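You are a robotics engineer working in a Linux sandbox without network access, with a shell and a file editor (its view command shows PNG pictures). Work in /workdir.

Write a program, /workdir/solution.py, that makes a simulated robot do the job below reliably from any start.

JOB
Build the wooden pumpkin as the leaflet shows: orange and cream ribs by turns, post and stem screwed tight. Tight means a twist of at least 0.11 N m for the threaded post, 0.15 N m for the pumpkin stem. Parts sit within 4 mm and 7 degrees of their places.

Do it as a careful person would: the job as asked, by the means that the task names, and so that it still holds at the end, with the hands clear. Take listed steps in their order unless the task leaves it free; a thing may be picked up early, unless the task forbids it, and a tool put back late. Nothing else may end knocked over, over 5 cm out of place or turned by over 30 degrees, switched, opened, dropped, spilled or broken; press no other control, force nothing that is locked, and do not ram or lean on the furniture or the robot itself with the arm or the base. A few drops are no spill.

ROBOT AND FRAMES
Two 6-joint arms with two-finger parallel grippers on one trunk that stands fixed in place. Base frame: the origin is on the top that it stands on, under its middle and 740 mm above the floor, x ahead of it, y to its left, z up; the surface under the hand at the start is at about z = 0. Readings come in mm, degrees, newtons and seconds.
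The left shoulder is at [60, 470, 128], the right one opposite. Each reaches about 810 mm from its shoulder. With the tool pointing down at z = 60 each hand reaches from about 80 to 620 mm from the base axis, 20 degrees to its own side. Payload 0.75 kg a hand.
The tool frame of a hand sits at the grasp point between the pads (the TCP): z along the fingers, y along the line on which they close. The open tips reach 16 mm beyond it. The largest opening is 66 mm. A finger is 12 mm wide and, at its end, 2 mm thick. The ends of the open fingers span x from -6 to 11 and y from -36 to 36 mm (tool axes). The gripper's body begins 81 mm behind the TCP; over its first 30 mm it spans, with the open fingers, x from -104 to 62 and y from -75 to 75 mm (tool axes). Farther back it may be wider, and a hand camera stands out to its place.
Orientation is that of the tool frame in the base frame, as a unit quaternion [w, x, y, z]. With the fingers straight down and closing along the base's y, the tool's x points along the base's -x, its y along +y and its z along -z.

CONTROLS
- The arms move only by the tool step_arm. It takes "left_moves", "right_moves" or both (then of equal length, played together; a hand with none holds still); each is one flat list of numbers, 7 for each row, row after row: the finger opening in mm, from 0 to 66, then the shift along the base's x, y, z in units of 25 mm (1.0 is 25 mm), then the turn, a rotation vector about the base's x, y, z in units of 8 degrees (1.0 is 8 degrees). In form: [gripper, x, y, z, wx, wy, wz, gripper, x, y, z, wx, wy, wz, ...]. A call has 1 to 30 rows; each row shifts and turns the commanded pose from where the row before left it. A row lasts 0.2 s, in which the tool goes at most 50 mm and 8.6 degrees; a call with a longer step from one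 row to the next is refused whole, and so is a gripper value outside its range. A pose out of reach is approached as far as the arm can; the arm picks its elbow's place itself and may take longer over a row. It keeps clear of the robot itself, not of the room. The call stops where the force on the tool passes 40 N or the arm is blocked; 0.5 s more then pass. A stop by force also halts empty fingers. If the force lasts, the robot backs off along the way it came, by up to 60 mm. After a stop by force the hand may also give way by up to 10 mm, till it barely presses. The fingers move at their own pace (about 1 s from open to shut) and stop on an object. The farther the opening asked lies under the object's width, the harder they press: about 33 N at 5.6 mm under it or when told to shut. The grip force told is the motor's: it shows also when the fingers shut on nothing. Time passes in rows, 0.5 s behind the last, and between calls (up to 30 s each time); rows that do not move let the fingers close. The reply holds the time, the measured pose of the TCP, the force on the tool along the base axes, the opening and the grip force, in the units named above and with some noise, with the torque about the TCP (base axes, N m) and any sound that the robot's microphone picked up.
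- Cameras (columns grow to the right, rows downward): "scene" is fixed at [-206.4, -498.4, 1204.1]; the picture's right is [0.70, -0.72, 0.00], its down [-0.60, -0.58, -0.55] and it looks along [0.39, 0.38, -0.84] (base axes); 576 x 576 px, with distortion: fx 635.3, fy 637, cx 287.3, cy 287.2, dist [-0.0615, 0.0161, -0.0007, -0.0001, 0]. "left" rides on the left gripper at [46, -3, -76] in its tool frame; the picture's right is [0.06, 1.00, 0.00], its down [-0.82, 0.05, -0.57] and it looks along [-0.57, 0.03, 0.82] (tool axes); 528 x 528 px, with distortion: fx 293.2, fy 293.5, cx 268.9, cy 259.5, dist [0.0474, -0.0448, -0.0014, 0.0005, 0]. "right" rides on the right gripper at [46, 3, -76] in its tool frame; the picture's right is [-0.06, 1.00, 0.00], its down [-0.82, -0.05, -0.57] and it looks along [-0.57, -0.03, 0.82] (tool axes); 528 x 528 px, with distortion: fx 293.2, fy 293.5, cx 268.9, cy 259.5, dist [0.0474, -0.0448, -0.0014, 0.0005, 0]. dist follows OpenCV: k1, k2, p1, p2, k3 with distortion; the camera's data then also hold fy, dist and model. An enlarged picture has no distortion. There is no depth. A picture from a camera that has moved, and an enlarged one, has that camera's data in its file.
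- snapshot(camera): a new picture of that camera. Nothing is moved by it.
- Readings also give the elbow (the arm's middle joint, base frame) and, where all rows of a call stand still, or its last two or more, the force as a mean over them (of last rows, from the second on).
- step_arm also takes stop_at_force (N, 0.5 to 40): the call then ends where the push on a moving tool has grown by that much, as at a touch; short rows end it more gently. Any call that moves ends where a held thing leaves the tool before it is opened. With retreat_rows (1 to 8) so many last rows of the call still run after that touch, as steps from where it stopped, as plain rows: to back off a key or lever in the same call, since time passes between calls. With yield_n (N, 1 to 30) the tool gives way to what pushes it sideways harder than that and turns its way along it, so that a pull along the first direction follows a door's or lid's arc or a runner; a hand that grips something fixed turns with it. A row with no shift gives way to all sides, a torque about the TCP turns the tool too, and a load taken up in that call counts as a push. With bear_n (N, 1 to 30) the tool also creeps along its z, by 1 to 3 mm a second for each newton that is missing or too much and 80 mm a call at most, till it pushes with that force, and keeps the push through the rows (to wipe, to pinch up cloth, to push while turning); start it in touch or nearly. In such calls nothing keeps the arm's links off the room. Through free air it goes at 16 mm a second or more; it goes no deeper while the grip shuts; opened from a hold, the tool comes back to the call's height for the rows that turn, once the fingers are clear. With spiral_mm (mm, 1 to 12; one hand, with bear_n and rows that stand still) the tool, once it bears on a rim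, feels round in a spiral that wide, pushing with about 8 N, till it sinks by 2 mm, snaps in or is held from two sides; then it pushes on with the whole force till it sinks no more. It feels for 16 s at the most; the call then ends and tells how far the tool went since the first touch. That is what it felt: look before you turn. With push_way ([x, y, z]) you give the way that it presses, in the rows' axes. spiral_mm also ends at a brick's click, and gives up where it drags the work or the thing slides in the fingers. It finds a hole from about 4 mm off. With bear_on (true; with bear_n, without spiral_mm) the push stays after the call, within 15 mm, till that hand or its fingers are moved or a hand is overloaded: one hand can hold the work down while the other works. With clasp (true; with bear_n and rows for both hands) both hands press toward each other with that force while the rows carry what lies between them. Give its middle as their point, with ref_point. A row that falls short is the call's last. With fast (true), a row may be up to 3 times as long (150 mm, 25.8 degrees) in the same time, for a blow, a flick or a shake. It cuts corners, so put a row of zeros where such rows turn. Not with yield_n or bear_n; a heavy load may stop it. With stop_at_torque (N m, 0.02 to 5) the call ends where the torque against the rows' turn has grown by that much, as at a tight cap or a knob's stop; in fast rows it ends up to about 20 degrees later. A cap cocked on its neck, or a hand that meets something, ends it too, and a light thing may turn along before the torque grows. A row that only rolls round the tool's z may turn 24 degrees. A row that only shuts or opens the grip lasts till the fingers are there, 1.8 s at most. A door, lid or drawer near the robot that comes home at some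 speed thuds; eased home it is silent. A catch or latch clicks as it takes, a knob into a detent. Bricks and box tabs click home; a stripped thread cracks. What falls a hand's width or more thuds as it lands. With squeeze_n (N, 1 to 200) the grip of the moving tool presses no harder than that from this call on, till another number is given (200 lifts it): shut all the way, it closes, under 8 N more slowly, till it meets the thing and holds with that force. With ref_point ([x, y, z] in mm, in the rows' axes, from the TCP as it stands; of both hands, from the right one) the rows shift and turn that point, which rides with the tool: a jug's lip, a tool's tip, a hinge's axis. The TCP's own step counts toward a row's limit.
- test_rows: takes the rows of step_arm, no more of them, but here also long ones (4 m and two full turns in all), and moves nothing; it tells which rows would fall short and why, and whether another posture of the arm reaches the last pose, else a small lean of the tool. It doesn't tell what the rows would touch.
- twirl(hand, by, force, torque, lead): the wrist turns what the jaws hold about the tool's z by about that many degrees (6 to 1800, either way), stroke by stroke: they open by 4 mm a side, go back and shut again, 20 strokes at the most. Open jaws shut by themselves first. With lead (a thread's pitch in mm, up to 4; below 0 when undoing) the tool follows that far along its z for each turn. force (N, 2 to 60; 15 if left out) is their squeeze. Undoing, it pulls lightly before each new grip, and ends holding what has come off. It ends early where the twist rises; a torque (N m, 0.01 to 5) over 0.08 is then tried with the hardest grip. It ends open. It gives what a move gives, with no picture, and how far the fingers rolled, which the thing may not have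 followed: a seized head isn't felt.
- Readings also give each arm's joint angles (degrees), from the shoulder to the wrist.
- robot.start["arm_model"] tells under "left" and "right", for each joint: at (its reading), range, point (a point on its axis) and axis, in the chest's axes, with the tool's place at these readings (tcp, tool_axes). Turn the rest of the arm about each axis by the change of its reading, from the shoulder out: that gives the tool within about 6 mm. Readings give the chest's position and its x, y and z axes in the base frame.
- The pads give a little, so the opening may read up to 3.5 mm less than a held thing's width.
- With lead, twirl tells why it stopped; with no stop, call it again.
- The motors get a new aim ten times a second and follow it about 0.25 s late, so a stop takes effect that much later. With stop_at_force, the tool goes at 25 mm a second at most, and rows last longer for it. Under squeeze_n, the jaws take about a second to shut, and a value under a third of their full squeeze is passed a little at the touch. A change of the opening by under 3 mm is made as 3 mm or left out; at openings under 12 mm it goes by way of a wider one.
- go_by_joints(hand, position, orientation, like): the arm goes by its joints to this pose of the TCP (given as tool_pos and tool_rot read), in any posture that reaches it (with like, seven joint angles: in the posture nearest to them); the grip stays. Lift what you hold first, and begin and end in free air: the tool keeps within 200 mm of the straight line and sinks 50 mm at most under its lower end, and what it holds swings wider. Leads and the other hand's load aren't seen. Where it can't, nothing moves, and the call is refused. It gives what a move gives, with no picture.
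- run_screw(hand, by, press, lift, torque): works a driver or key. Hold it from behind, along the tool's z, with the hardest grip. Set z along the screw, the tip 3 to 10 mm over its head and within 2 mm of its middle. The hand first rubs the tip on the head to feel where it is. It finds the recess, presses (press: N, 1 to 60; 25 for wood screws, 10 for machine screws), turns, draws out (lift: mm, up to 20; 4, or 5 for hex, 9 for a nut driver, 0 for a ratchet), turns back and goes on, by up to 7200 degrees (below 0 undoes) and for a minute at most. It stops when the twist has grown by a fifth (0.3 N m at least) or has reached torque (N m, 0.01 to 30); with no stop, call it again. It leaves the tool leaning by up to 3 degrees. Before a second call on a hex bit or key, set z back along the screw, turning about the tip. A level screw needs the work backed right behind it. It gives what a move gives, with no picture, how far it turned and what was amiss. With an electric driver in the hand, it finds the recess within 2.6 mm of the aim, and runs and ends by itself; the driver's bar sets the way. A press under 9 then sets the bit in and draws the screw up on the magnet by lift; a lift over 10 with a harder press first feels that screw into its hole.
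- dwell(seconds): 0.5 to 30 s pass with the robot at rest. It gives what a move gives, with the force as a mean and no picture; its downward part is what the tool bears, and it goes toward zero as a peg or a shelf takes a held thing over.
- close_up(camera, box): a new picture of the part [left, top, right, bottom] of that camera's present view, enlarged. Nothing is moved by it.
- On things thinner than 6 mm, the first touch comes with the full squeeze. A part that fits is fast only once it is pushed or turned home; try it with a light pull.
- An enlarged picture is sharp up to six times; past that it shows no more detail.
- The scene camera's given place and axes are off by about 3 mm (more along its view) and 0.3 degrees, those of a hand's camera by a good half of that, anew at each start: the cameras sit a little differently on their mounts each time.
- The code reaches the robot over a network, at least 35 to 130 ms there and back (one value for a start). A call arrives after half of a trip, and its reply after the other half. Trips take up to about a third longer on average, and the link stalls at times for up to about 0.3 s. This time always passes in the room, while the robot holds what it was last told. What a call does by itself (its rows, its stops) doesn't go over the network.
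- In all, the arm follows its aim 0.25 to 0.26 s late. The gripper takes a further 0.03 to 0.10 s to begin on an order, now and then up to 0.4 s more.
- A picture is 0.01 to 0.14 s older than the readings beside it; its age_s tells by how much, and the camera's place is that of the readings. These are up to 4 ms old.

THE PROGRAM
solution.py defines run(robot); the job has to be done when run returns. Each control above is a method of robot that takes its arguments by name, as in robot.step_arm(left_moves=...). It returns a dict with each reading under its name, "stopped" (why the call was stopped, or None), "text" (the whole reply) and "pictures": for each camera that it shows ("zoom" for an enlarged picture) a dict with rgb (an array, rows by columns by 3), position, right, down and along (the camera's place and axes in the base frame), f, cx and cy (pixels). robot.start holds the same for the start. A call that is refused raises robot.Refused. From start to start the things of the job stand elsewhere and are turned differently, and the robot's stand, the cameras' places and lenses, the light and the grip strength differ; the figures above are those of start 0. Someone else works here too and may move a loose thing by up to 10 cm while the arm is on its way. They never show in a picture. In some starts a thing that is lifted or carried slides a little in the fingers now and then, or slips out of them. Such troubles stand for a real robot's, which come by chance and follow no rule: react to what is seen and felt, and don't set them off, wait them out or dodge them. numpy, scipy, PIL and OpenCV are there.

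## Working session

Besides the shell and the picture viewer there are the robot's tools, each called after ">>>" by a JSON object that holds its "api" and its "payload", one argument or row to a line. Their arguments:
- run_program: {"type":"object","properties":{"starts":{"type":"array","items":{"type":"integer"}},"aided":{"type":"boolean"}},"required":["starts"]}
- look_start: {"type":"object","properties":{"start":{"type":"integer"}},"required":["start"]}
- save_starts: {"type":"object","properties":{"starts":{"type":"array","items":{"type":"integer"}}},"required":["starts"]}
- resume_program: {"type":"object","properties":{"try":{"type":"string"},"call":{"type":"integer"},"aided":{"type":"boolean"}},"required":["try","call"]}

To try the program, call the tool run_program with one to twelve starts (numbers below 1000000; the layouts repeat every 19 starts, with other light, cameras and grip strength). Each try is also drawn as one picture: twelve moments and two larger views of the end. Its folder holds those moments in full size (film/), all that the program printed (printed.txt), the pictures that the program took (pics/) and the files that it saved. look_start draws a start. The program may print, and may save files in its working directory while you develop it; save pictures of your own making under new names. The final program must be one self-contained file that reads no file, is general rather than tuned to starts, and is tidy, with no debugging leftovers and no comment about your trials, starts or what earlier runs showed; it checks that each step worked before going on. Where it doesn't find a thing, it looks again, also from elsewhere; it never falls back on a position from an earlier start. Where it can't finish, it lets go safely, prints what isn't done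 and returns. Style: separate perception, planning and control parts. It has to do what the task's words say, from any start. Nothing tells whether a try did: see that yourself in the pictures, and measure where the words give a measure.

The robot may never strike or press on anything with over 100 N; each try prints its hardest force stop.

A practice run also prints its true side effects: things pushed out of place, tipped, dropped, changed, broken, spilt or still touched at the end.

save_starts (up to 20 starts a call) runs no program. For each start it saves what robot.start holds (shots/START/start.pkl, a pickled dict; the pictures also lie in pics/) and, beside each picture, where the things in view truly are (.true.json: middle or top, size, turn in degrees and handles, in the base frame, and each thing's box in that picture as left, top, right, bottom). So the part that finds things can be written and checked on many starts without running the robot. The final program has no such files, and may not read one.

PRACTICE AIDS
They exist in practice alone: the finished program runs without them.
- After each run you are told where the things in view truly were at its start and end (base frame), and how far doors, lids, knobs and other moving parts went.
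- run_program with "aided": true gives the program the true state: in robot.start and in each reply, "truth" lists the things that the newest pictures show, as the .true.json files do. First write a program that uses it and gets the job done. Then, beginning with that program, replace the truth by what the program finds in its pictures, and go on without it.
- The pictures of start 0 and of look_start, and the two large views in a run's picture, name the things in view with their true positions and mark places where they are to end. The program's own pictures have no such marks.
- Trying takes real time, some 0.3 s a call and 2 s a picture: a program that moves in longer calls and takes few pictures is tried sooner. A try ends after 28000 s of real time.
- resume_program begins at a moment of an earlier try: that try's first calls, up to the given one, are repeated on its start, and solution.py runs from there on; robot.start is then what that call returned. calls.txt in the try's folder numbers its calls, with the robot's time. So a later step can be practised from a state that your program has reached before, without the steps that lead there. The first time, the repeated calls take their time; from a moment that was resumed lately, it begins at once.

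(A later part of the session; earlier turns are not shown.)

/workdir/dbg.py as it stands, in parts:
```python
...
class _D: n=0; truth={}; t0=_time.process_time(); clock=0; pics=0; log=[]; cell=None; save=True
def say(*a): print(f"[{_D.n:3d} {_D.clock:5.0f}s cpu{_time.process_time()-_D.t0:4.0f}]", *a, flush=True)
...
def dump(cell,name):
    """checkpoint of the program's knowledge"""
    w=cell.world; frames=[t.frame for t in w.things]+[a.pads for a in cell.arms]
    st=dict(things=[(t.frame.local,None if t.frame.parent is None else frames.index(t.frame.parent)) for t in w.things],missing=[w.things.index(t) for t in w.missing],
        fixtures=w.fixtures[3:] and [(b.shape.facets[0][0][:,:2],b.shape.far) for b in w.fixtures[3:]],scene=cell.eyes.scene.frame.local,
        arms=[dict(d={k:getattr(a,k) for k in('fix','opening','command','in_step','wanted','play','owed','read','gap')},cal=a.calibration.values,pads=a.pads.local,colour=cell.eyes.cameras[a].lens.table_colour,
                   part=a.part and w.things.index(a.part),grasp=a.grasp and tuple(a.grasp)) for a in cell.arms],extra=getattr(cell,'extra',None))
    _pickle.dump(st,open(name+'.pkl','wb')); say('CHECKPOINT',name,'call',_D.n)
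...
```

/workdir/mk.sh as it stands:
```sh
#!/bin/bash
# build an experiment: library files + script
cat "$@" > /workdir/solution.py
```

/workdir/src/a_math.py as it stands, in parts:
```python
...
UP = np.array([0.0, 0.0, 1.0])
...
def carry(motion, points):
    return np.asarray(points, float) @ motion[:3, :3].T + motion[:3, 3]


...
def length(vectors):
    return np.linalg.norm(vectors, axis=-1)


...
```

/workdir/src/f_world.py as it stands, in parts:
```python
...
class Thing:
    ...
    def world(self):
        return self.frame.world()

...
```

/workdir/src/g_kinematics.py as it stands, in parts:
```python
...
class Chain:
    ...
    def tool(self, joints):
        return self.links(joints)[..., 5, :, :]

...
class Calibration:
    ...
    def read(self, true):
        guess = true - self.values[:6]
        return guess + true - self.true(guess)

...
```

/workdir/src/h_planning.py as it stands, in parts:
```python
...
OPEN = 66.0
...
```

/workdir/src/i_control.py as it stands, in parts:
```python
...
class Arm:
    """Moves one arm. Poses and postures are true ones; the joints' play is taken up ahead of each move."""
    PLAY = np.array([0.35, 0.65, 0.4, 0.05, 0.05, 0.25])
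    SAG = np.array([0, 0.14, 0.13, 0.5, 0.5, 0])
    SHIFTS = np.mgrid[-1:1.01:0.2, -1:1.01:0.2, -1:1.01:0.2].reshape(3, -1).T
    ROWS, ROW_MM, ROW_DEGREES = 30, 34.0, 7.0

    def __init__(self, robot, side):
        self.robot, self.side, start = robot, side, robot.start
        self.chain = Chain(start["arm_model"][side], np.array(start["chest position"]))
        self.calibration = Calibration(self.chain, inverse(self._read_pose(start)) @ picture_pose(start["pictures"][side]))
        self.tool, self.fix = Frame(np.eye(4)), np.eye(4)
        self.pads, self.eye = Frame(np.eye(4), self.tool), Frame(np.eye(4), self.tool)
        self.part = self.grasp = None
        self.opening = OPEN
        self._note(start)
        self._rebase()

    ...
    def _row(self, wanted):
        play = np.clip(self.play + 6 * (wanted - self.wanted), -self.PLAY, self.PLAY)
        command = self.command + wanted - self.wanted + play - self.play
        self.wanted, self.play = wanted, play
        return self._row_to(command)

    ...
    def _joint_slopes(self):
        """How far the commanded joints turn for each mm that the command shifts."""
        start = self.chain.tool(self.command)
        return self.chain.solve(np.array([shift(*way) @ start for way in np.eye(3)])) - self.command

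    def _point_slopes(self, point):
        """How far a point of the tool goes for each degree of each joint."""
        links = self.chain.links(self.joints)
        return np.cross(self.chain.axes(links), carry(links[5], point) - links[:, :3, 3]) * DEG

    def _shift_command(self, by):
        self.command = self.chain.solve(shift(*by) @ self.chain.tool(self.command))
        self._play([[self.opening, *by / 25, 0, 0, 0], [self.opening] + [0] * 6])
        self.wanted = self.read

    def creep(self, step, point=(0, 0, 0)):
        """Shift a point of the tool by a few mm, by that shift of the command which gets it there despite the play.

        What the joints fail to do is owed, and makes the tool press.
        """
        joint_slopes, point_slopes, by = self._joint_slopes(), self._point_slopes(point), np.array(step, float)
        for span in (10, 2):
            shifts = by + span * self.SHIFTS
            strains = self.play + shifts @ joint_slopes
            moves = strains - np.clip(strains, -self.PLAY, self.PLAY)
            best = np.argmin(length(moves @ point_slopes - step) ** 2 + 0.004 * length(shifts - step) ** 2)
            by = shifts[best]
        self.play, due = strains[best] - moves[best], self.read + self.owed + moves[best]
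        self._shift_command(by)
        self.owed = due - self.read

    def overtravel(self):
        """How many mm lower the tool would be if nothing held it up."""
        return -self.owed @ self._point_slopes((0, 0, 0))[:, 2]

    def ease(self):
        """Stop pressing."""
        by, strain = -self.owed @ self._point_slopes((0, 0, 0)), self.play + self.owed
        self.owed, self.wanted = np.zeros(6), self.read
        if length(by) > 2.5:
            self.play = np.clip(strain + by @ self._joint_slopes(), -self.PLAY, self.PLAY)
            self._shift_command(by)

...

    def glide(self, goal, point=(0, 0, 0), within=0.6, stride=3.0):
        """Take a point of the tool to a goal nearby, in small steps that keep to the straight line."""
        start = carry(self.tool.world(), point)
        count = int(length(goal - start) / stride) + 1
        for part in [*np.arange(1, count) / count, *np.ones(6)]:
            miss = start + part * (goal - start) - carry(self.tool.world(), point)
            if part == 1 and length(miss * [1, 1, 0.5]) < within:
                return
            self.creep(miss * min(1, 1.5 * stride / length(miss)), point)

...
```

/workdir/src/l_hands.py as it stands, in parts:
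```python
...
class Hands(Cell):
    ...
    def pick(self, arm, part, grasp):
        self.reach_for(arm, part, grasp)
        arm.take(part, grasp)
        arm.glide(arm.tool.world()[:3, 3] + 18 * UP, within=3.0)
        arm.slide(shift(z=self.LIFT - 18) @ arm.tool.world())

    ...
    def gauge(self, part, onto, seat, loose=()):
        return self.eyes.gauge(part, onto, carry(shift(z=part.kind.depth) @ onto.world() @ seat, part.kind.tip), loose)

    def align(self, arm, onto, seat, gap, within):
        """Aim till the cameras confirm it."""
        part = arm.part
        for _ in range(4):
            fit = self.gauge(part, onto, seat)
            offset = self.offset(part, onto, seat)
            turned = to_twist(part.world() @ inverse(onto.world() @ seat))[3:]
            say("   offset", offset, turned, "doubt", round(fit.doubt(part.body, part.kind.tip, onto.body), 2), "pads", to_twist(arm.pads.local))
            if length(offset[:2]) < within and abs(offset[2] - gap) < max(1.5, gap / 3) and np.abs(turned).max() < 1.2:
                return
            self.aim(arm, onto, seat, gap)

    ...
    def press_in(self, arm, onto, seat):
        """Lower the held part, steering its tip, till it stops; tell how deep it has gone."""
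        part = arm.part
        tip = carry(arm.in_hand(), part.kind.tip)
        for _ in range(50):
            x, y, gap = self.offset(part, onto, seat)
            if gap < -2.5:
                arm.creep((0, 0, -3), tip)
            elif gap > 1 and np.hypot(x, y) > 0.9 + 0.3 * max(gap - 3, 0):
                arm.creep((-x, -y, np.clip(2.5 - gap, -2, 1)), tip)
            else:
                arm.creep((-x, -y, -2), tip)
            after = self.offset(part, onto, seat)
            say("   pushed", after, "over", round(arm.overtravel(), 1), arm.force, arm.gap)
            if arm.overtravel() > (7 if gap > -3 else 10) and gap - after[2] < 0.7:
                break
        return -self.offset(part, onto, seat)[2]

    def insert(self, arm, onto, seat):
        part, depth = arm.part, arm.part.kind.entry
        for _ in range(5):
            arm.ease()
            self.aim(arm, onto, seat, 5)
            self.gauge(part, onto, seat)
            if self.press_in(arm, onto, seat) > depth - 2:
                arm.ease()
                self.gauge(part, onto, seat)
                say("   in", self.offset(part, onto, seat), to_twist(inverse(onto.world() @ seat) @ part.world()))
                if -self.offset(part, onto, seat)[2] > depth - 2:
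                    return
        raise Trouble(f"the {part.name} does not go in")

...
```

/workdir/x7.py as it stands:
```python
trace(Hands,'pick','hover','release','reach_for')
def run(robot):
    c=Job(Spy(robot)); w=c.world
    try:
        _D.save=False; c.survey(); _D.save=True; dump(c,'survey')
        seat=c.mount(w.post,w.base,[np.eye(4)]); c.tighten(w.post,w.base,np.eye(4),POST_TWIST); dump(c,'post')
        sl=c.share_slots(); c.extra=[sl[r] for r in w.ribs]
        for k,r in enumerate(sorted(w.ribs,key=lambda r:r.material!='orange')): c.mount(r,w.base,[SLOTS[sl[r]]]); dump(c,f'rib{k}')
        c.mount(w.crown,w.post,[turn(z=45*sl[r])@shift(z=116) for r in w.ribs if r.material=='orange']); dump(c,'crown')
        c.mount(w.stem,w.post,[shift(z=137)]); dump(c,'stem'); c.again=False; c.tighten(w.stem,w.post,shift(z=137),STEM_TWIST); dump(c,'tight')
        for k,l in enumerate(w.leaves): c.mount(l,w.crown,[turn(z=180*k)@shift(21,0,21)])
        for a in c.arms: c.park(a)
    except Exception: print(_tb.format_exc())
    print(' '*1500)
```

```bash
cd /workdir && d=$(ls -d runs/* | tail -1); grep -v "calib" $d/printed.txt | cut -c1-150 | sed -n '151,330p' | grep -v "  fit" | awk 'NR<110'
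```

```text
[419   513s cpu  30]    MOUNTED orange rib 0.9137931034482759 [-0.07 -0.43  0.26  0.06 -0.11  0.51]
[419   513s cpu  30] CHECKPOINT rib0 call 419
[419   513s cpu  30] pick left orange rib
[419   513s cpu  30] reach_for left orange rib
[440   540s cpu  30] hover left base
[445   551s cpu  31]    offset [-1.51 -5.44 10.64] [-0.39  0.22 -0.63] doubt 0.09 pads [-0.6   0.88 -0.96  0.27 -0.95  0.3 ]
[455   559s cpu  32]    offset [ 1.74  0.89 16.95] [ 0.48  0.63 -0.88] doubt 0.1 pads [-0.74  0.94 -1.05  0.35 -0.82  0.19]
[467   569s cpu  32]    pushed [4.28 2.2  2.08] over 1.3 [ 2.8 -7.4  0.7] 5.2
[468   570s cpu  32]    pushed [-2.13 -1.76  3.49] over 2.3 [-2.5  6.8 -3.2] 5.2
[469   571s cpu  32]    pushed [3.84 1.02 3.18] over 3.0 [ 3.3 -6.9  1.4] 5.2
[470   572s cpu  32]    pushed [-3.01 -0.52  1.3 ] over 1.7 [ 4.2 -6.6  1.9] 5.2
[471   573s cpu  32]    pushed [3.98 2.2  2.18] over 1.4 [-4.4  5.9 -2.8] 5.2
[472   574s cpu  32]    pushed [-3.51 -1.63  2.51] over 1.8 [-0.3  4.4 -1.9] 5.2
[473   575s cpu  32]    pushed [2.55 1.3  2.78] over 2.0 [-2.8  4.5 -2.5] 5.2
[474   576s cpu  32]    pushed [-2.33 -2.5   4.21] over 3.5 [-2.6  7.5 -3.7] 5.2
[475   577s cpu  32]    pushed [2.96 2.36 1.5 ] over 2.5 [ 3.4 -7.2  0.7] 5.2
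[476   578s cpu  32]    pushed [-2.94 -2.37  3.3 ] over 3.4 [-3.1  7.4 -2.8] 5.2
[477   579s cpu  32]    pushed [3.64 0.82 3.38] over 4.2 [ 1.9 -5.8 -0.5] 5.2
[478   580s cpu  32]    pushed [-4.53 -0.56  1.93] over 3.7 [ 5.5 -7.8  1.1] 5.2
[479   581s cpu  32]    pushed [3.55 1.62 2.08] over 3.5 [-1.7  2.  -0.6] 5.2
[480   582s cpu  32]    pushed [-4.1 -2.3  2.2] over 3.3 [-2.5  7.2 -1.8] 5.2
[481   583s cpu  32]    pushed [4.52 0.63 2.48] over 3.4 [-6.   6.5 -2. ] 5.2
[482   584s cpu  32]    pushed [-1.93 -1.1   2.4 ] over 3.2 [ 3.3 -5.2 -0.9] 5.2
[483   585s cpu  32]    pushed [1.43 0.5  2.39] over 3.1 [ 2.1 -5.7 -0.1] 5.2
[484   586s cpu  32]    pushed [-3.32 -1.12  2.31] over 3.0 [ 3.2 -6.4 -0.9] 5.2
[485   587s cpu  32]    pushed [2.22 1.38 2.6 ] over 3.2 [-0.3 -1.2 -1.8] 5.2
[486   588s cpu  32]    pushed [-2.61 -0.62  2.5 ] over 3.1 [-1.3  3.4 -1.4] 5.2
[487   589s cpu  32]    pushed [2.15 1.   2.79] over 3.2 [-1.6  0.2 -0.7] 5.2
[488   590s cpu  32]    pushed [-1.  -0.4  2.8] over 3.3 [ 0.2  1.9 -1.8] 5.2
[489   591s cpu  32]    pushed [1.52 0.6  2.59] over 3.4 [ 2.8 -6.1  2.4] 5.2
[490   592s cpu  32]    pushed [-2.47 -1.99  2.61] over 3.4 [ 3.  -5.1  1.7] 5.2
[491   593s cpu  32]    pushed [3.34 1.02 2.48] over 3.4 [ 2.  -4.1  0.4] 5.2
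[492   594s cpu  32]    pushed [-2.8   0.28  0.6 ] over 1.5 [ 5.2 -7.4  1.4] 5.2
[493   594s cpu  32]    pushed [4.24 0.81 0.18] over 3.0 [ 2.9 -3.8  2.3] 5.2
[494   596s cpu  32]    pushed [-0.54 -0.78 -0.5 ] over 4.3 [ 4.1 -4.9  2.7] 5.2
[495   596s cpu  32]    pushed [ 0.08 -1.29 -1.4 ] over 5.5 [ 6.  -5.1  2.8] 5.2
[496   598s cpu  32]    pushed [-0.21 -0.2  -4.61] over 4.3 [ 3.9 -7.3  1.9] 5.2
[497   598s cpu  32]    pushed [-0.31 -0.24 -7.59] over 4.3 [ 4.7 -6.5  2.2] 5.2
[498   599s cpu  32]    pushed [ -0.17   0.09 -10.69] over 4.2 [ 4.  -5.4  1.9] 5.2
[499   600s cpu  32]    pushed [ -0.23  -0.3  -14.01] over 3.7 [ 4.  -3.8  2.5] 5.2
[500   601s cpu  32]    pushed [  0.33  -0.47 -15.8 ] over 4.9 [ 5.  -4.2  7.3] 5.2
[501   602s cpu  32]    pushed [  0.51  -3.58 -16.22] over 7.5 [ 2.8 -5.1  9.3] 5.2
[502   603s cpu  32]    pushed [  0.92  -5.4  -16.51] over 10.3 [ 3.3 -4.  11.7] 5.2
[506   604s cpu  32]    in [  0.23   0.53 -15.04] [ 0.18  0.21  0.95 -1.64 -1.23 -0.14]
[506   604s cpu  32] release left base
[511   608s cpu  33]    MOUNTED orange rib 0.9530516431924883 [ 0.07  0.1   0.64 -1.69 -0.08  0.01]
[511   608s cpu  33] CHECKPOINT rib1 call 511
[511   608s cpu  33] pick right orange rib
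[511   608s cpu  33] reach_for right orange rib
[530   633s cpu  33] hover right base
[537   647s cpu  34]    offset [-1.24  3.38 12.88] [-0.04  1.09  0.11] doubt 0.13 pads [ 0.25 -0.21 -0.83  0.36  0.65  0.08]
[546   653s cpu  34]    offset [ 0.45  0.28 16.96] [-0.07  1.22 -0.09] doubt 0.11 pads [ 0.3  -0.29 -0.85  0.18  0.59  0.17]
[553   658s cpu  35]    offset [ 0.08  0.37 15.57] [-0.11  1.32  0.09] doubt 0.11 pads [ 0.3  -0.31 -0.77  0.15  0.54  0.19]
[558   660s cpu  35]    offset [ 0.38  0.21 15.37] [0.03 0.07 0.06] doubt 0.11 pads [ 0.27 -0.32 -0.83 -0.03  0.61  0.16]
[569   669s cpu  35]    pushed [0.06 0.84 3.98] over 2.1 [ 7.7 10.7  2.9] 5.2
[570   670s cpu  35]    pushed [-0.89 -0.14  1.37] over 1.5 [ 8.9 14.   3.4] 5.2
[571   671s cpu  35]    pushed [-0.99 -0.31  1.87] over 0.9 [-4.4 -7.2 -4.9] 5.2
[572   672s cpu  35]    pushed [0.42 1.51 4.1 ] over 2.4 [ -7.7 -12.3  -4. ] 5.2
[573   673s cpu  35]    pushed [0.72 1.14 4.  ] over 3.9 [ 6.3 10.9  2.9] 5.2
[574   674s cpu  35]    pushed [-0.66 -1.2  -0.06] over 1.2 [10.8 16.8  2.5] 5.2
[575   675s cpu  35]    pushed [ 0.08 -0.16 -2.35] over 0.8 [ 7.8 14.7  3.5] 5.2
[576   676s cpu  35]    pushed [ 0.17 -0.1  -4.35] over 0.9 [ 8.3 14.7  3.6] 5.2
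[577   677s cpu  35]    pushed [ 0.06 -0.72 -8.74] over -0.4 [11.5 15.4  2. ] 5.2
[578   678s cpu  35]    pushed [ -0.36  -0.4  -10.84] over 0.5 [ 9.2 15.   2.3] 5.2
[579   679s cpu  35]    pushed [ -0.27  -0.51 -12.85] over 1.4 [ 9.  14.1  3.2] 5.2
[580   680s cpu  35]    pushed [ -0.09   0.05 -14.45] over 2.9 [ 7.2 12.8  3. ] 5.2
[581   681s cpu  35]    pushed [  0.46   0.52 -15.43] over 5.0 [ 8.8 13.3  4.6] 5.2
[582   682s cpu  35]    pushed [  0.78   1.   -15.48] over 7.9 [ 8.8 12.7  6.2] 5.2
[583   683s cpu  35]    pushed [  1.07   1.92 -15.29] over 11.2 [ 8.7 11.   8.6] 5.2
[587   684s cpu  36]    in [-0.43  0.28 -9.63] [-0.47  0.19  6.37  0.39 -0.16  0.38]
[598   694s cpu  36]    pushed [-0.41 -0.4   3.  ] over 1.4 [5.3 4.9 2.5] 5.2
[599   694s cpu  36]    pushed [0.34 0.48 2.42] over 2.8 [4.1 5.9 2.8] 5.2
[600   696s cpu  36]    pushed [0.88 1.51 2.23] over 4.5 [3.8 4.8 3.7] 5.2
[601   696s cpu  36]    pushed [-0.42 -0.1   1.5 ] over 3.6 [-4.4 -5.8 -2.3] 5.2
[602   698s cpu  36]    pushed [-0.69 -0.62 -0.72] over 3.4 [5.3 9.7 3.2] 5.2
[603   698s cpu  36]    pushed [ 0.22  0.63 -0.78] over 5.3 [4.5 7.5 2.7] 5.2
[604   700s cpu  36]    pushed [ 0.31  0.43 -2.38] over 5.7 [4.7 7.2 3.5] 5.2
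[605   700s cpu  36]    pushed [-0.16  0.31 -3.5 ] over 6.5 [5.1 7.6 1.9] 5.2
[606   701s cpu  36]    pushed [ 0.02  0.2  -7.59] over 5.4 [5.6 9.7 2.8] 5.2
[607   702s cpu  36]    pushed [ 0.   -0.04 -9.89] over 6.1 [5.9 8.8 3. ] 5.2
[608   703s cpu  36]    pushed [ -0.39   0.13 -14.02] over 5.0 [6.7 9.9 3.9] 5.2
[609   704s cpu  36]    pushed [ -0.33  -0.23 -15.29] over 6.7 [3.4 5.2 3.4] 5.2
[610   705s cpu  36]    pushed [ -0.12   0.59 -15.36] over 9.7 [3.6 6.  5.8] 5.2
[611   706s cpu  36]    pushed [  0.13   1.62 -15.35] over 12.7 [ 6.3 10.  11.3] 5.2
[615   707s cpu  36]    in [-0.43  0.28 -7.45] [-0.46  0.32  8.55 -0.1  -0.13  0.15]
[623   714s cpu  37]    pushed [-1.31 -0.23  0.01] over 1.1 [ 7.6 11.   2.5] 5.2
[624   715s cpu  37]    pushed [-0.65 -0.08  0.03] over 3.2 [-4.6 -5.5 -2.1] 5.2
[625   716s cpu  37]    pushed [ 0.85  1.82 -0.04] over 5.1 [-0.8 -0.3  0.3] 5.2
[626   717s cpu  37]    pushed [ 0.13  0.68 -0.98] over 6.1 [4.5 8.8 3.4] 5.2
[627   718s cpu  37]    pushed [-0.07  0.31 -2.47] over 6.5 [ 6.  10.7  4.1] 5.2
[628   719s cpu  37]    pushed [ 0.11  0.31 -3.87] over 7.1 [5.1 8.1 3. ] 5.2
[629   720s cpu  37]    pushed [-0.38  0.14 -9.  ] over 5.0 [ 7.1 12.8  3.5] 5.2
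[630   721s cpu  37]    pushed [ -0.19   0.04 -10.8 ] over 6.2 [ 6.3 10.8  4.4] 5.2
[631   722s cpu  37]    pushed [ -0.23  -0.18 -15.7 ] over 4.3 [ 8.5 14.7  4.2] 5.2
[632   723s cpu  37]    pushed [ -0.26  -0.32 -15.68] over 7.3 [ 8.2 12.7  5.8] 5.2
[633   724s cpu  37]    pushed [ -0.01   0.81 -15.76] over 10.2 [ 7.6 11.4  8.1] 5.2
[637   725s cpu  37]    in [-0.43  0.33 -8.42] [-0.42  0.25  7.58  0.33 -0.01 -0.49]
[643   729s cpu  38]    pushed [-0.34  0.1   3.5 ] over 0.5 [ -9.7 -14.   -3.7] 5.2
[644   730s cpu  38]    pushed [0.21 0.51 2.13] over 1.0 [3.4 7.1 2.6] 5.2
[645   731s cpu  38]    pushed [0.14 0.39 0.8 ] over 1.6 [5.1 9.7 3. ] 5.2
[646   732s cpu  38]    pushed [-0.26 -0.28 -1.39] over 1.4 [3.7 5.4 0.5] 5.2
[647   733s cpu  38]    pushed [ 0.4  -0.23 -3.26] over 1.5 [ 6.  10.3  3.2] 5.2
[648   734s cpu  38]    pushed [ 0.23 -0.58 -4.39] over 3.3 [5.4 8.4 4.1] 5.2
[649   735s cpu  38]    pushed [ 0.88 -0.07 -5.37] over 5.2 [3.8 6.3 4. ] 5.2
[650   736s cpu  38]    pushed [ 0.76 -0.02 -8.86] over 4.8 [5.8 8.1 2.9] 5.2
[651   737s cpu  38]    pushed [  0.64   0.32 -11.16] over 5.6 [0.8 1.7 2. ] 5.2
[652   738s cpu  38]    pushed [  0.73   0.21 -13.86] over 5.9 [4.1 7.4 3.6] 5.2
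[653   739s cpu  38]    pushed [  0.51   0.74 -15.46] over 7.2 [ 7.7 11.8  7.3] 5.2
[654   740s cpu  38]    pushed [  0.66   1.67 -15.55] over 10.2 [ 6.6 11.8  8.8] 5.2
```

View /workdir/runs/026_start1/film.png

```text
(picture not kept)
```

```bash
cd /workdir && python3 - <<'E'
p='src/i_control.py'; s=open(p).read()
s=s.replace("PLAY = np.array([0.35, 0.65, 0.4, 0.05, 0.05, 0.25])","USUAL_PLAY = np.array([0.25, 0.5, 0.3, 0.05, 0.05, 0.2])")
s=s.replace("self.PLAY","self.most_play")
s=s.replace("        self.opening = OPEN\n","        self.opening, self.most_play = OPEN, self.USUAL_PLAY\n")
i=s.index('    def creep(self'); j=s.index('    def overtravel(')
s=s[:i]+'''    def creep(self, step, point=(0, 0, 0), free=False):
        """Shift a point of the tool by a few mm, by that shift of the command which gets it there despite the play.

        What a blocked tool fails to do is owed, and makes it press. In `free` air the step tells how large the play is.
        """
        joint_slopes, point_slopes, by = self._joint_slopes(), self._point_slopes(point), np.array(step, float)
        for span in (10, 2):
            shifts = by + span * self.SHIFTS
            strains = self.play + shifts @ joint_slopes
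            moves = strains - np.clip(strains, -self.most_play, self.most_play)
            best = np.argmin(length(moves @ point_slopes - step) ** 2 + 0.004 * length(shifts - step) ** 2)
            by = shifts[best]
        before, swing = self.read, (strains[best] - moves[best] - self.play) / self.most_play
        self.play = strains[best] - moves[best]
        self._shift_command(by)
        short = moves[best] - (self.read - before)
        blocked = not free and (self.read - before) @ point_slopes @ step < 0.5 * length(step) ** 2
        self.owed = (self.owed + short) * blocked
        if free:
            self.play = self.play / self.most_play
            self.most_play = np.clip(self.most_play + 0.5 * short * swing / (swing ** 2 + 2), 0.03, 1.0)
            self.play = self.play * self.most_play

'''+s[j:]
s=s.replace('''        """Stop pressing."""
        by, strain = -self.owed @ self._point_slopes((0, 0, 0)), self.play + self.owed''','''        """Take most of the pressure off."""
        by, strain = -0.5 * self.owed @ self._point_slopes((0, 0, 0)), self.play + self.owed''')
s=s.replace("if length(by) > 2.5:","if length(by) > 1.5:")
s=s.replace("def glide(self, goal, point=(0, 0, 0), within=0.6, stride=3.0):","def glide(self, goal, point=(0, 0, 0), within=0.6, stride=3.0, free=True):")
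s=s.replace("self.creep(miss * min(1, 1.5 * stride / length(miss)), point)","self.creep(miss * min(1, 1.5 * stride / length(miss)), point, free)")
open(p,'w').write(s)
p='src/l_hands.py'; s=open(p).read()
s=s.replace("18 * UP, within=3.0)","18 * UP, within=3.0, free=False)")
s=s.replace("np.clip(2.5 - gap, -2, 1)), tip)","np.clip(3 - gap, -2, 1)), tip, free=gap > 2)")
s=s.replace("if arm.overtravel() > (7 if gap > -3 else 10) and gap - after[2] < 0.7:","if arm.overtravel() > (5 if gap > -3 else 7):")
s=s.replace('''                arm.ease()
                self.gauge(part, onto, seat)
                say("   in"''','''                self.gauge(part, onto, seat)
                say("   in"''')
s=s.replace('''round(arm.overtravel(), 1), arm.force, arm.gap)''','''round(arm.overtravel(), 1), arm.force, arm.gap, arm.most_play)''')
open(p,'w').write(s)
p='dbg.py'; s=open(p).read()
s=s.replace("'play','owed'","'play','most_play','owed'")
s+='''_creep=Arm.creep; _D.creeps=[]
def _cr(s,step,point=(0,0,0),free=False):
    c0,r0,p0=s.command,s.read,carry(s.tool.world(),point); _creep(s,step,point,free)
    _D.creeps.append((_D.n,s.side,free,c0,r0,s.command,s.read,np.array(step,float),carry(s.tool.world(),point)-p0,s.most_play))
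    if len(_D.creeps)%20==0: _pickle.dump(_D.creeps,open('creeps.pkl','wb'))
Arm.creep=_cr
'''
open(p,'w').write(s)
E
./mk.sh src/[a-y]_*.py dbg.py x7.py; python3 -c "import solution"
```

```text
(no output)
```

>>> {"api": "run_program", "payload": {
  "starts": [1],
  "aided": true
}}

```text
start 1: the program ran to its end; ended at 1272 s after 1056 calls; force stops 0; side effects: rp stem is still touched; picture: runs/027_start1/film.png
truly, at the start (base frame, mm): round pumpkin base middle [252.0, -18.0, 19.0], turned -87.0 degrees; orange rib middle [427.0, 394.0, 78.0], turned 163.0 degrees; cream rib middle [402.0, 310.0, 78.0], turned 163.0 degrees; orange rib middle [415.0, 352.0, 78.0], turned 163.0 degrees; cream rib middle [450.0, -313.0, 78.0], turned 143.0 degrees; orange rib middle [477.0, -278.0, 78.0], turned 143.0 degrees; cream rib middle [389.0, 268.0, 78.0], turned 163.0 degrees; orange rib middle [423.0, -348.0, 78.0], turned 143.0 degrees; cream rib middle [397.0, -383.0, 78.0], turned 143.0 degrees; green crown middle [158.0, 149.0, 11.0], turned -96.0 degrees; wooden leaf middle [149.0, -188.0, 43.0], turned -178.0 degrees; wooden leaf middle [151.0, -232.0, 43.0], turned -178.0 degrees; threaded post middle [370.0, 228.0, 81.0], turned 73.0 degrees; pumpkin stem middle [327.0, -186.0, 22.0], turned 73.0 degrees; short rib rack middle [432.0, -327.0, 11.0], turned -127.0 degrees; long rib rack middle [396.0, 312.0, 11.0], turned -107.0 degrees
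truly, at the end (base frame, mm): round pumpkin base middle [249.0, -19.0, 25.0], turned -94.0 degrees; orange rib middle [188.0, -10.0, 87.0], turned 176.0 degrees; cream rib middle [298.0, 26.0, 82.0], turned 41.0 degrees; orange rib middle [257.0, 47.0, 82.0], turned 86.0 degrees; cream rib middle [294.0, -62.0, 87.0], turned -49.0 degrees; orange rib middle [314.0, -18.0, 84.0], turned -4.0 degrees; cream rib middle [210.0, 32.0, 84.0], turned 131.0 degrees; orange rib middle [247.0, -79.0, 89.0], turned -94.0 degrees; cream rib middle [203.0, -57.0, 89.0], turned -139.0 degrees; green crown middle [253.0, -12.0, 159.0], turned -96.0 degrees; wooden leaf middle [149.0, -188.0, 43.0], turned -178.0 degrees; wooden leaf middle [151.0, -232.0, 43.0], turned -178.0 degrees; threaded post middle [251.0, -15.0, 105.0], turned 130.0 degrees; pumpkin stem middle [253.0, -10.0, 191.0], turned 118.0 degrees; leaf block middle [173.0, -210.0, 11.0], turned -88.0 degrees; long rib rack middle [395.0, 312.0, 11.0], turned -107.0 degrees
False; c.tighten(w.stem,w.post,shift(z=137),STEM_TWIST); dump(c,'tight')
                                                                          ~~~~~~~~~^^^^^^^^^^^^^^^^^^^^^^^^^^^^^^^^^^^^^^^
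  File "solution.py", line 1812, in tighten
    say("   TWIST", self.screw_down(arm, part, onto, seat, twist))
                    ~~~~~~~~~~~~~~~^^^^^^^^^^^^^^^^^^^^^^^^^^^^^^
  File "solution.py", line 1774, in screw_down
    twists = np.array([arm.roll(arm.command[5] + 5, step=3) for _ in range(8)]) - np.median(free)
                       ~~~~~~~~^^^^^^^^^^^^^^^^^^^^^^^^^^^^
  File "solution.py", line 1303, in roll
    reply = self._play([[self.opening, 0, 0, 0, *self._row_to(command)[4:]] for command in commands])
  File "solution.py", line 1213, in _play
    raise Trouble(f"the {self.side} arm stopped: {reply['stopped'] or 'out of reach'}")
<run_path>.Trouble: the right arm stopped: stopped in row 2 (right hand): the held thing left the tool; the commanded pose is now the measured one
```

```bash
cd /workdir && d=$(ls -d runs/* | tail -1); echo $d; grep -v -e "calib" -e "  fit" -e CHECKP -e " at " -e " free" $d/printed.txt | cut -c1-130 | head -120; tail -12 $d/printed.txt | cut -c1-200
```

```text
runs/027_start1
[ 44   107s cpu  20] pick left post
[ 44   107s cpu  20] reach_for left post
[ 63   137s cpu  21] hover left base
[ 68   148s cpu  22]    offset [ 1.58  2.31 17.13] [ 0.7  -0.31  0.28] doubt 0.1 pads [-0.14  0.78 -0.86 -0.3  -0.41 -0.14]
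[ 77   154s cpu  22]    offset [ 0.73 -0.48 14.08] [ 0.72 -0.19  0.28] doubt 0.1 pads [-0.25  0.77 -0.72 -0.29 -0.31 -0.09]
[ 88   163s cpu  22]    pushed [-0.55 -1.16  2.74] over 0.0 [  9.3 -14.1   2.5] 18.0 [0.25 0.68 0.44 0.08 0.14 0.24]
[ 89   164s cpu  22]    pushed [-0.27  1.03  2.23] over 0.0 [  9.2 -17.    1.9] 18.0 [0.24 0.68 0.44 0.09 0.17 0.21]
[ 90   165s cpu  22]    pushed [-0.18  1.03  2.43] over 0.0 [-2.6  4.2 -4.5] 18.0 [0.24 0.68 0.46 0.08 0.16 0.21]
[ 91   166s cpu  22]    pushed [ 1.08 -1.29  4.95] over 0.0 [-6.2 10.3 -3.9] 18.0 [0.24 0.67 0.46 0.08 0.17 0.21]
[ 92   167s cpu  22]    pushed [ 0.22 -0.63  3.23] over 0.0 [  7.5 -14.    1.5] 18.0 [0.23 0.66 0.45 0.09 0.17 0.18]
[ 93   168s cpu  22]    pushed [-0.88  1.    0.42] over 0.0 [  7.9 -16.3   2.4] 18.0 [0.23 0.66 0.45 0.09 0.17 0.18]
[ 94   169s cpu  22]    pushed [ 0.82  0.05 -0.48] over 0.0 [  6.8 -13.3   2.5] 18.0 [0.23 0.66 0.45 0.09 0.17 0.18]
[ 95   170s cpu  22]    pushed [ 0.12 -0.11 -1.37] over 0.0 [  8.6 -13.9   3. ] 18.0 [0.23 0.66 0.45 0.09 0.17 0.18]
[ 96   171s cpu  22]    pushed [-0.28  0.25 -5.48] over 0.0 [  9.4 -15.3   2.8] 18.0 [0.23 0.66 0.45 0.09 0.17 0.18]
[ 97   172s cpu  22]    pushed [-1.1   3.18 -8.17] over 0.0 [  9.4 -14.3   3.1] 18.0 [0.23 0.66 0.45 0.09 0.17 0.18]
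[ 98   173s cpu  22]    pushed [-0.84  2.99 -8.27] over 2.9 [ 4.9 -8.9  3.3] 18.0 [0.23 0.66 0.45 0.09 0.17 0.18]
[ 99   174s cpu  22]    pushed [-0.85  2.51 -8.28] over 5.9 [  7.2 -10.6   6.1] 18.0 [0.23 0.66 0.45 0.09 0.17 0.18]
[100   175s cpu  22]    pushed [-0.52  1.93 -8.38] over 8.9 [ 6.1 -8.5  8.9] 18.0 [0.23 0.66 0.45 0.09 0.17 0.18]
[103   175s cpu  22]    in [ 0.2   0.46 -8.59] [ 0.33  0.38  5.41  0.01 -0.05 -0.15]
[103   175s cpu  22] release left base
[109   179s cpu  23]    MOUNTED post 0.845360824742268 [-0.14 -0.13  5.71 -0.26  0.11 -0.17]
[110   186s cpu  23] reach_for right post
[262   362s cpu  24]    twists [0.19 0.19 0.15 0.12 0.11 0.17 0.24 0.12]
[264   365s cpu  25]    TWIST 0.1932879834509484
[264   365s cpu  25] [1.89 0.71 0.47 1.93 1.18 0.67 0.61 1.5 ]
[264   365s cpu  25] pick left orange rib
[264   365s cpu  25] reach_for left orange rib
[281   387s cpu  25] hover left base
[288   408s cpu  26]    offset [ 1.46  0.32 14.96] [ 0.07 -0.48  0.11] doubt 0.11 pads [ 0.82  0.79 -0.68 -0.25 -0.35 -0.12]
[296   414s cpu  26]    pushed [-0.4   0.54  3.52] over 0.0 [ 3.6 -8.7  3. ] 5.2 [0.23 0.7  0.33 0.09 0.16 0.18]
[297   415s cpu  26]    pushed [ 0.27 -0.88  2.41] over 0.0 [-6.  13.5 -3. ] 5.2 [0.23 0.7  0.33 0.09 0.16 0.18]
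[298   416s cpu  26]    pushed [-0.29  0.84  2.52] over 0.0 [-3.7  9.  -4. ] 5.2 [0.23 0.68 0.33 0.09 0.17 0.18]
[299   417s cpu  26]    pushed [-0.28  0.13 -0.98] over 0.0 [  4.5 -10.3   2. ] 5.2 [0.23 0.68 0.33 0.09 0.17 0.18]
[300   418s cpu  26]    pushed [-0.07 -0.1  -2.18] over 0.0 [ 1.5 -5.   2.4] 5.2 [0.23 0.68 0.33 0.09 0.17 0.18]
[301   419s cpu  26]    pushed [ 0.2  -0.56 -3.19] over 0.9 [ 1.  -5.   2.1] 5.2 [0.23 0.68 0.33 0.09 0.17 0.18]
[302   420s cpu  26]    pushed [ 0.3  -1.22 -3.39] over 3.6 [ 0.3 -3.   2.2] 5.2 [0.23 0.68 0.33 0.09 0.17 0.18]
[303   421s cpu  26]    pushed [ 0.53 -1.21 -9.6 ] over 0.0 [ 3.1 -7.8  1.8] 5.2 [0.23 0.68 0.33 0.09 0.17 0.18]
[304   422s cpu  26]    pushed [  0.55  -1.07 -11.9 ] over 0.0 [ 3.  -7.   3.4] 5.2 [0.23 0.68 0.33 0.09 0.17 0.18]
[305   423s cpu  27]    pushed [  0.65  -1.24 -12.4 ] over 2.4 [ 0.  -0.2  1.6] 5.2 [0.23 0.68 0.33 0.09 0.17 0.18]
[306   424s cpu  27]    pushed [  0.96  -1.78 -14.5 ] over 0.0 [ 1.4 -4.2  2.8] 5.2 [0.23 0.68 0.33 0.09 0.17 0.18]
[307   424s cpu  27]    pushed [  0.87  -2.61 -15.4 ] over 2.0 [  4.8 -10.3   9.3] 5.2 [0.23 0.68 0.33 0.09 0.17 0.18]
[308   426s cpu  27]    pushed [  1.1   -3.25 -15.5 ] over 5.0 [ 4.2 -9.5 10.3] 5.2 [0.23 0.68 0.33 0.09 0.17 0.18]
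[309   426s cpu  27]    pushed [  1.03  -4.16 -15.49] over 8.0 [ 3.8 -9.3 12.7] 5.2 [0.23 0.68 0.33 0.09 0.17 0.18]
[312   426s cpu  27]    in [  0.45   0.21 -15.87] [-0.34  0.18  0.12 -1.38  0.41  0.15]
[312   426s cpu  27] release left base
[318   431s cpu  27]    MOUNTED orange rib 0.8788546255506607 [-0.1  -0.53  0.17 -0.    0.01  0.12]
[318   431s cpu  27] pick left orange rib
[318   431s cpu  27] reach_for left orange rib
[337   456s cpu  28] hover left base
[343   471s cpu  29]    offset [ 0.31 -5.26 14.17] [-1.43  0.72 -0.52] doubt 0.09 pads [-0.12  0.88 -2.66  0.35 -1.61  0.11]
[350   476s cpu  29]    offset [-1.6  -0.32 17.67] [ 0.37 -0.29  0.07] doubt 0.1 pads [-0.21  0.86 -2.64  0.29 -1.55  0.04]
[358   482s cpu  29]    pushed [ 1.78 -0.63  5.23] over 0.0 [ 1.2 -4.2  2.3] 5.2 [0.18 0.7  0.33 0.12 0.09 0.2 ]
[359   483s cpu  29]    pushed [0.05 0.33 2.86] over 0.0 [ 4.2 -5.9  2.4] 5.2 [0.18 0.7  0.33 0.1  0.09 0.18]
[360   484s cpu  29]    pushed [-0.43  0.02  1.25] over 0.0 [ 3.9 -5.3  1.6] 5.2 [0.18 0.7  0.33 0.1  0.09 0.18]
[361   485s cpu  29]    pushed [-0.14 -0.18 -0.45] over 0.0 [ 2.9 -5.5  3.2] 5.2 [0.18 0.7  0.33 0.1  0.09 0.18]
[362   486s cpu  29]    pushed [ 0.24 -0.17 -2.66] over 0.0 [ 2.6 -5.7  4. ] 5.2 [0.18 0.7  0.33 0.1  0.09 0.18]
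[363   487s cpu  29]    pushed [ 0.29  0.26 -6.77] over 0.0 [ 2.3 -4.4  1.8] 5.2 [0.18 0.7  0.33 0.1  0.09 0.18]
[364   488s cpu  29]    pushed [ 0.32  0.24 -9.48] over 0.0 [ 1.6 -3.5  3.2] 5.2 [0.18 0.7  0.33 0.1  0.09 0.18]
[365   489s cpu  29]    pushed [  0.28   0.24 -11.47] over 0.0 [-1.5  3.2 -0.3] 5.2 [0.18 0.7  0.33 0.1  0.09 0.18]
[366   490s cpu  29]    pushed [  0.5   -0.08 -13.78] over 0.0 [ 2.  -1.8  2.3] 5.2 [0.18 0.7  0.33 0.1  0.09 0.18]
[367   491s cpu  29]    pushed [  0.41  -0.15 -16.  ] over 0.0 [ 0.8 -1.4  4.5] 5.2 [0.18 0.7  0.33 0.1  0.09 0.18]
[368   492s cpu  29]    pushed [  1.17  -1.34 -16.4 ] over 2.8 [-3.7  7.9  2.9] 5.2 [0.18 0.7  0.33 0.1  0.09 0.18]
[369   493s cpu  29]    pushed [  2.37  -4.36 -16.64] over 5.6 [ 1.9 -2.3  8.6] 5.2 [0.18 0.7  0.33 0.1  0.09 0.18]
[370   494s cpu  29]    pushed [  3.01  -6.08 -16.77] over 8.5 [ 1.1 -0.9 12.4] 5.2 [0.18 0.7  0.33 0.1  0.09 0.18]
[373   494s cpu  30]    in [ -0.     0.55 -15.06] [ 0.03  0.05  0.93 -0.24 -1.85  0.29]
[373   494s cpu  30] release left base
[379   499s cpu  30]    MOUNTED orange rib 0.9337899543378996 [-0.16  0.04  0.52  0.01 -0.04 -0.03]
[379   499s cpu  30] pick right orange rib
[379   499s cpu  30] reach_for right orange rib
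[396   522s cpu  31] hover right base
[404   546s cpu  32]    offset [-4.3   3.29 17.68] [ 0.18  1.26 -0.24] doubt 0.11 pads [ 0.77 -0.37 -1.12  0.22  0.58  0.22]
[409   548s cpu  32]    offset [-0.48  0.5  15.26] [ 0.18  1.44 -0.28] doubt 0.11 pads [ 0.75 -0.38 -1.15  0.15  0.59  0.25]
[420   557s cpu  32]    offset [ 0.72  1.8  18.98] [0.02 0.02 0.4 ] doubt 0.11 pads [ 0.76 -0.41 -1.11  0.17  0.67  0.27]
[431   566s cpu  33]    pushed [0.6  1.19 5.61] over 1.6 [5.2 8.8 3. ] 5.2 [0.34 0.6  0.51 0.05 0.06 0.35]
[432   567s cpu  33]    pushed [0.14 0.74 4.19] over 0.0 [ 6.4 11.4  2.5] 5.2 [0.34 0.6  0.51 0.05 0.06 0.35]
[433   568s cpu  33]    pushed [-0.31 -0.02  1.58] over 0.0 [ 7.3 11.8  3. ] 5.2 [0.34 0.6  0.51 0.05 0.06 0.35]
[434   569s cpu  33]    pushed [ 0.78 -0.4   0.77] over 1.2 [ 6.6 11.3  2.7] 5.2 [0.34 0.6  0.51 0.05 0.06 0.35]
[435   570s cpu  33]    pushed [ 0.07  0.06 -3.92] over 0.0 [10.4 14.1  3.1] 5.2 [0.34 0.6  0.51 0.05 0.06 0.35]
[436   571s cpu  33]    pushed [ 0.09  0.42 -4.95] over 2.0 [ 8.9 12.5  2.9] 5.2 [0.34 0.6  0.51 0.05 0.06 0.35]
[437   572s cpu  33]    pushed [ 0.15 -0.04 -9.92] over 0.0 [10.3 15.   3.7] 5.2 [0.34 0.6  0.51 0.05 0.06 0.35]
[438   573s cpu  33]    pushed [  0.08   0.12 -12.34] over 0.0 [ 9.7 14.   2.4] 5.2 [0.34 0.6  0.51 0.05 0.06 0.35]
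[439   574s cpu  33]    pushed [ -0.13   0.08 -15.54] over 0.0 [10.1 14.8  4.2] 5.2 [0.34 0.6  0.51 0.05 0.06 0.35]
[440   575s cpu  33]    pushed [ -0.17   0.4  -15.63] over 2.9 [ 8.  12.6  5.6] 5.2 [0.34 0.6  0.51 0.05 0.06 0.35]
[441   576s cpu  33]    pushed [ -0.31   0.89 -15.42] over 6.1 [ 7.5 12.1  6.5] 5.2 [0.34 0.6  0.51 0.05 0.06 0.35]
[442   577s cpu  33]    pushed [ -0.16   1.75 -15.4 ] over 9.1 [5.4 8.6 7.9] 5.2 [0.34 0.6  0.51 0.05 0.06 0.35]
[445   577s cpu  33]    in [ -0.51   2.62 -15.56] [-0.43  2.5   0.44  0.5   0.02  0.18]
[445   577s cpu  33] release right base
[451   581s cpu  33]    MOUNTED orange rib 0.7178770949720671 [-0.64  8.71  0.8   2.55  0.14 -0.36]
[451   581s cpu  33] pick right orange rib
[451   581s cpu  33] reach_for right orange rib
[470   606s cpu  34] hover right base
[476   616s cpu  35]    offset [ 1.41  2.85 15.93] [ 0.82 -0.01  0.07] doubt 0.13 pads [ 0.48 -0.37 -0.92 -0.17 -0.93 -0.05]
[485   623s cpu  35]    offset [-0.15 -0.06 16.16] [ 0.66 -0.05  0.68] doubt 0.12 pads [ 0.68 -0.34 -1.07  0.02 -1.06  0.01]
[496   632s cpu  36]    pushed [0.05 0.17 2.43] over 0.0 [2.2 5.1 2.7] 5.2 [0.31 0.6  0.34 0.07 0.03 0.24]
[497   633s cpu  36]    pushed [0.49 0.65 0.7 ] over 0.0 [0.5 4.8 2. ] 5.2 [0.31 0.6  0.34 0.07 0.03 0.24]
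[498   634s cpu  36]    pushed [ 0.48  0.37 -1.4 ] over 0.0 [2.4 4.4 2.5] 5.2 [0.31 0.6  0.34 0.07 0.03 0.24]
[499   635s cpu  36]    pushed [ 0.57  0.08 -2.9 ] over 0.0 [2.  4.4 2.7] 5.2 [0.31 0.6  0.34 0.07 0.03 0.24]
[500   636s cpu  36]    pushed [ 0.7   0.12 -5.71] over 0.0 [2.3 4.4 2.2] 5.2 [0.31 0.6  0.34 0.07 0.03 0.24]
[501   637s cpu  36]    pushed [ 0.23  0.05 -9.51] over 0.0 [3.7 4.9 1.7] 5.2 [0.31 0.6  0.34 0.07 0.03 0.24]
[502   638s cpu  36]    pushed [  0.34   0.09 -12.51] over 0.0 [2.4 3.1 2.9] 5.2 [0.31 0.6  0.34 0.07 0.03 0.24]
[503   639s cpu  36]    pushed [  0.27   0.09 -14.94] over 0.0 [1.9 1.1 3.9] 5.2 [0.31 0.6  0.34 0.07 0.03 0.24]
[504   640s cpu  36]    pushed [  0.92   1.18 -14.73] over 3.2 [1.3 1.7 6.6] 5.2 [0.31 0.6  0.34 0.07 0.03 0.24]
[505   641s cpu  36]    pushed [  1.76   4.99 -15.45] over 5.5 [ 2.8  5.7 11. ] 5.2 [0.31 0.6  0.34 0.07 0.03 0.24]
[506   642s cpu  36]    pushed [  2.44   6.76 -15.36] over 8.7 [ 2.4  4.2 12.5] 5.2 [0.31 0.6  0.34 0.07 0.03 0.24]
[509   642s cpu  36]    in [  0.07   0.71 -15.41] [-0.64 -0.04  0.59  0.47  0.23  0.42]
[509   642s cpu  36] release right base
[515   647s cpu  37]    MOUNTED orange rib 0.922509225092251 [-0.17  0.28  0.72 -0.16 -0.04  0.41]
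[515   647s cpu  37] pick left cream rib
[515   647s cpu  37] reach_for left cream rib
[533   673s cpu  37] hover left base
[541   695s cpu  38]    offset [-2.47 -0.93 12.25] [-0.55  0.95  0.04] doubt 0.13 pads [-0.18  0.89 -0.31  0.17 -1.32  0.04]
[547   698s cpu  39]    offset [-1.78 -0.28 16.23] [-0.47  1.19 -0.17] doubt 0.13 pads [ 0.05  0.85 -0.34  0.15 -1.43  0.02]
[557   707s cpu  39]    pushed [ 0.45 -1.91  3.24] over 0.0 [ 2.9 -6.1  2.9] 5.2 [0.16 0.9  0.65 0.1  0.23 0.16]
[558   708s cpu  39]    pushed [0.36 1.19 3.55] over 0.0 [-5.1  6.  -3.9] 5.2 [0.16 0.9  0.64 0.1  0.2  0.16]
[559   709s cpu  39]    pushed [0.66 0.35 2.15] over 0.0 [ 6.7 -8.9  2.4] 5.2 [0.17 0.9  0.63 0.1  0.18 0.18]
[560   710s cpu  39]    pushed [ 0.32  0.58 -0.37] over 0.0 [  7.6 -10.7   2.8] 5.2 [0.17 0.9  0.63 0.1  0.18 0.18]
[561   711s cpu  39]    pushed [ 0.95 -0.17 -1.05] over 1.4 [ 6.  -8.1  1.6] 5.2 [0.17 0.9  0.63 0.1  0.18 0.18]
[562   712s cpu  39]    pushed [ 0.55 -0.07 -1.56] over 3.0 [  6.6 -10.    2.8] 5.2 [0.17 0.9  0.63 0.1  0.18 0.18]
[563   712s cpu  39]    pushed [ 1.4  -0.85 -1.94] over 4.8 [-4.5 10.4 -0.6] 5.2 [0.17 0.9  0.63 0.1  0.18 0.18]
[564   714s cpu  39]    pushed [ 0.34  0.58 -4.95] over 0.0 [  8.3 -12.6   2.5] 5.2 [0.17 0.9  0.63 0.1  0.18 0.18]
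    say("   TWIST", self.screw_down(arm, part, onto, seat, twist))
                    ~~~~~~~~~~~~~~~^^^^^^^^^^^^^^^^^^^^^^^^^^^^^^
  File "solution.py", line 1774, in screw_down
    twists = np.array([arm.roll(arm.command[5] + 5, step=3) for _ in range(8)]) - np.median(free)
                       ~~~~~~~~^^^^^^^^^^^^^^^^^^^^^^^^^^^^
  File "solution.py", line 1303, in roll
    reply = self._play([[self.opening, 0, 0, 0, *self._row_to(command)[4:]] for command in commands])
  File "solution.py", line 1213, in _play
    raise Trouble(f"the {self.side} arm stopped: {reply['stopped'] or 'out of reach'}")
<run_path>.Trouble: the right arm stopped: stopped in row 2 (right hand): the held thing left the tool; the commanded pose is now the measured one

                                                                                                                                                                                                        
```

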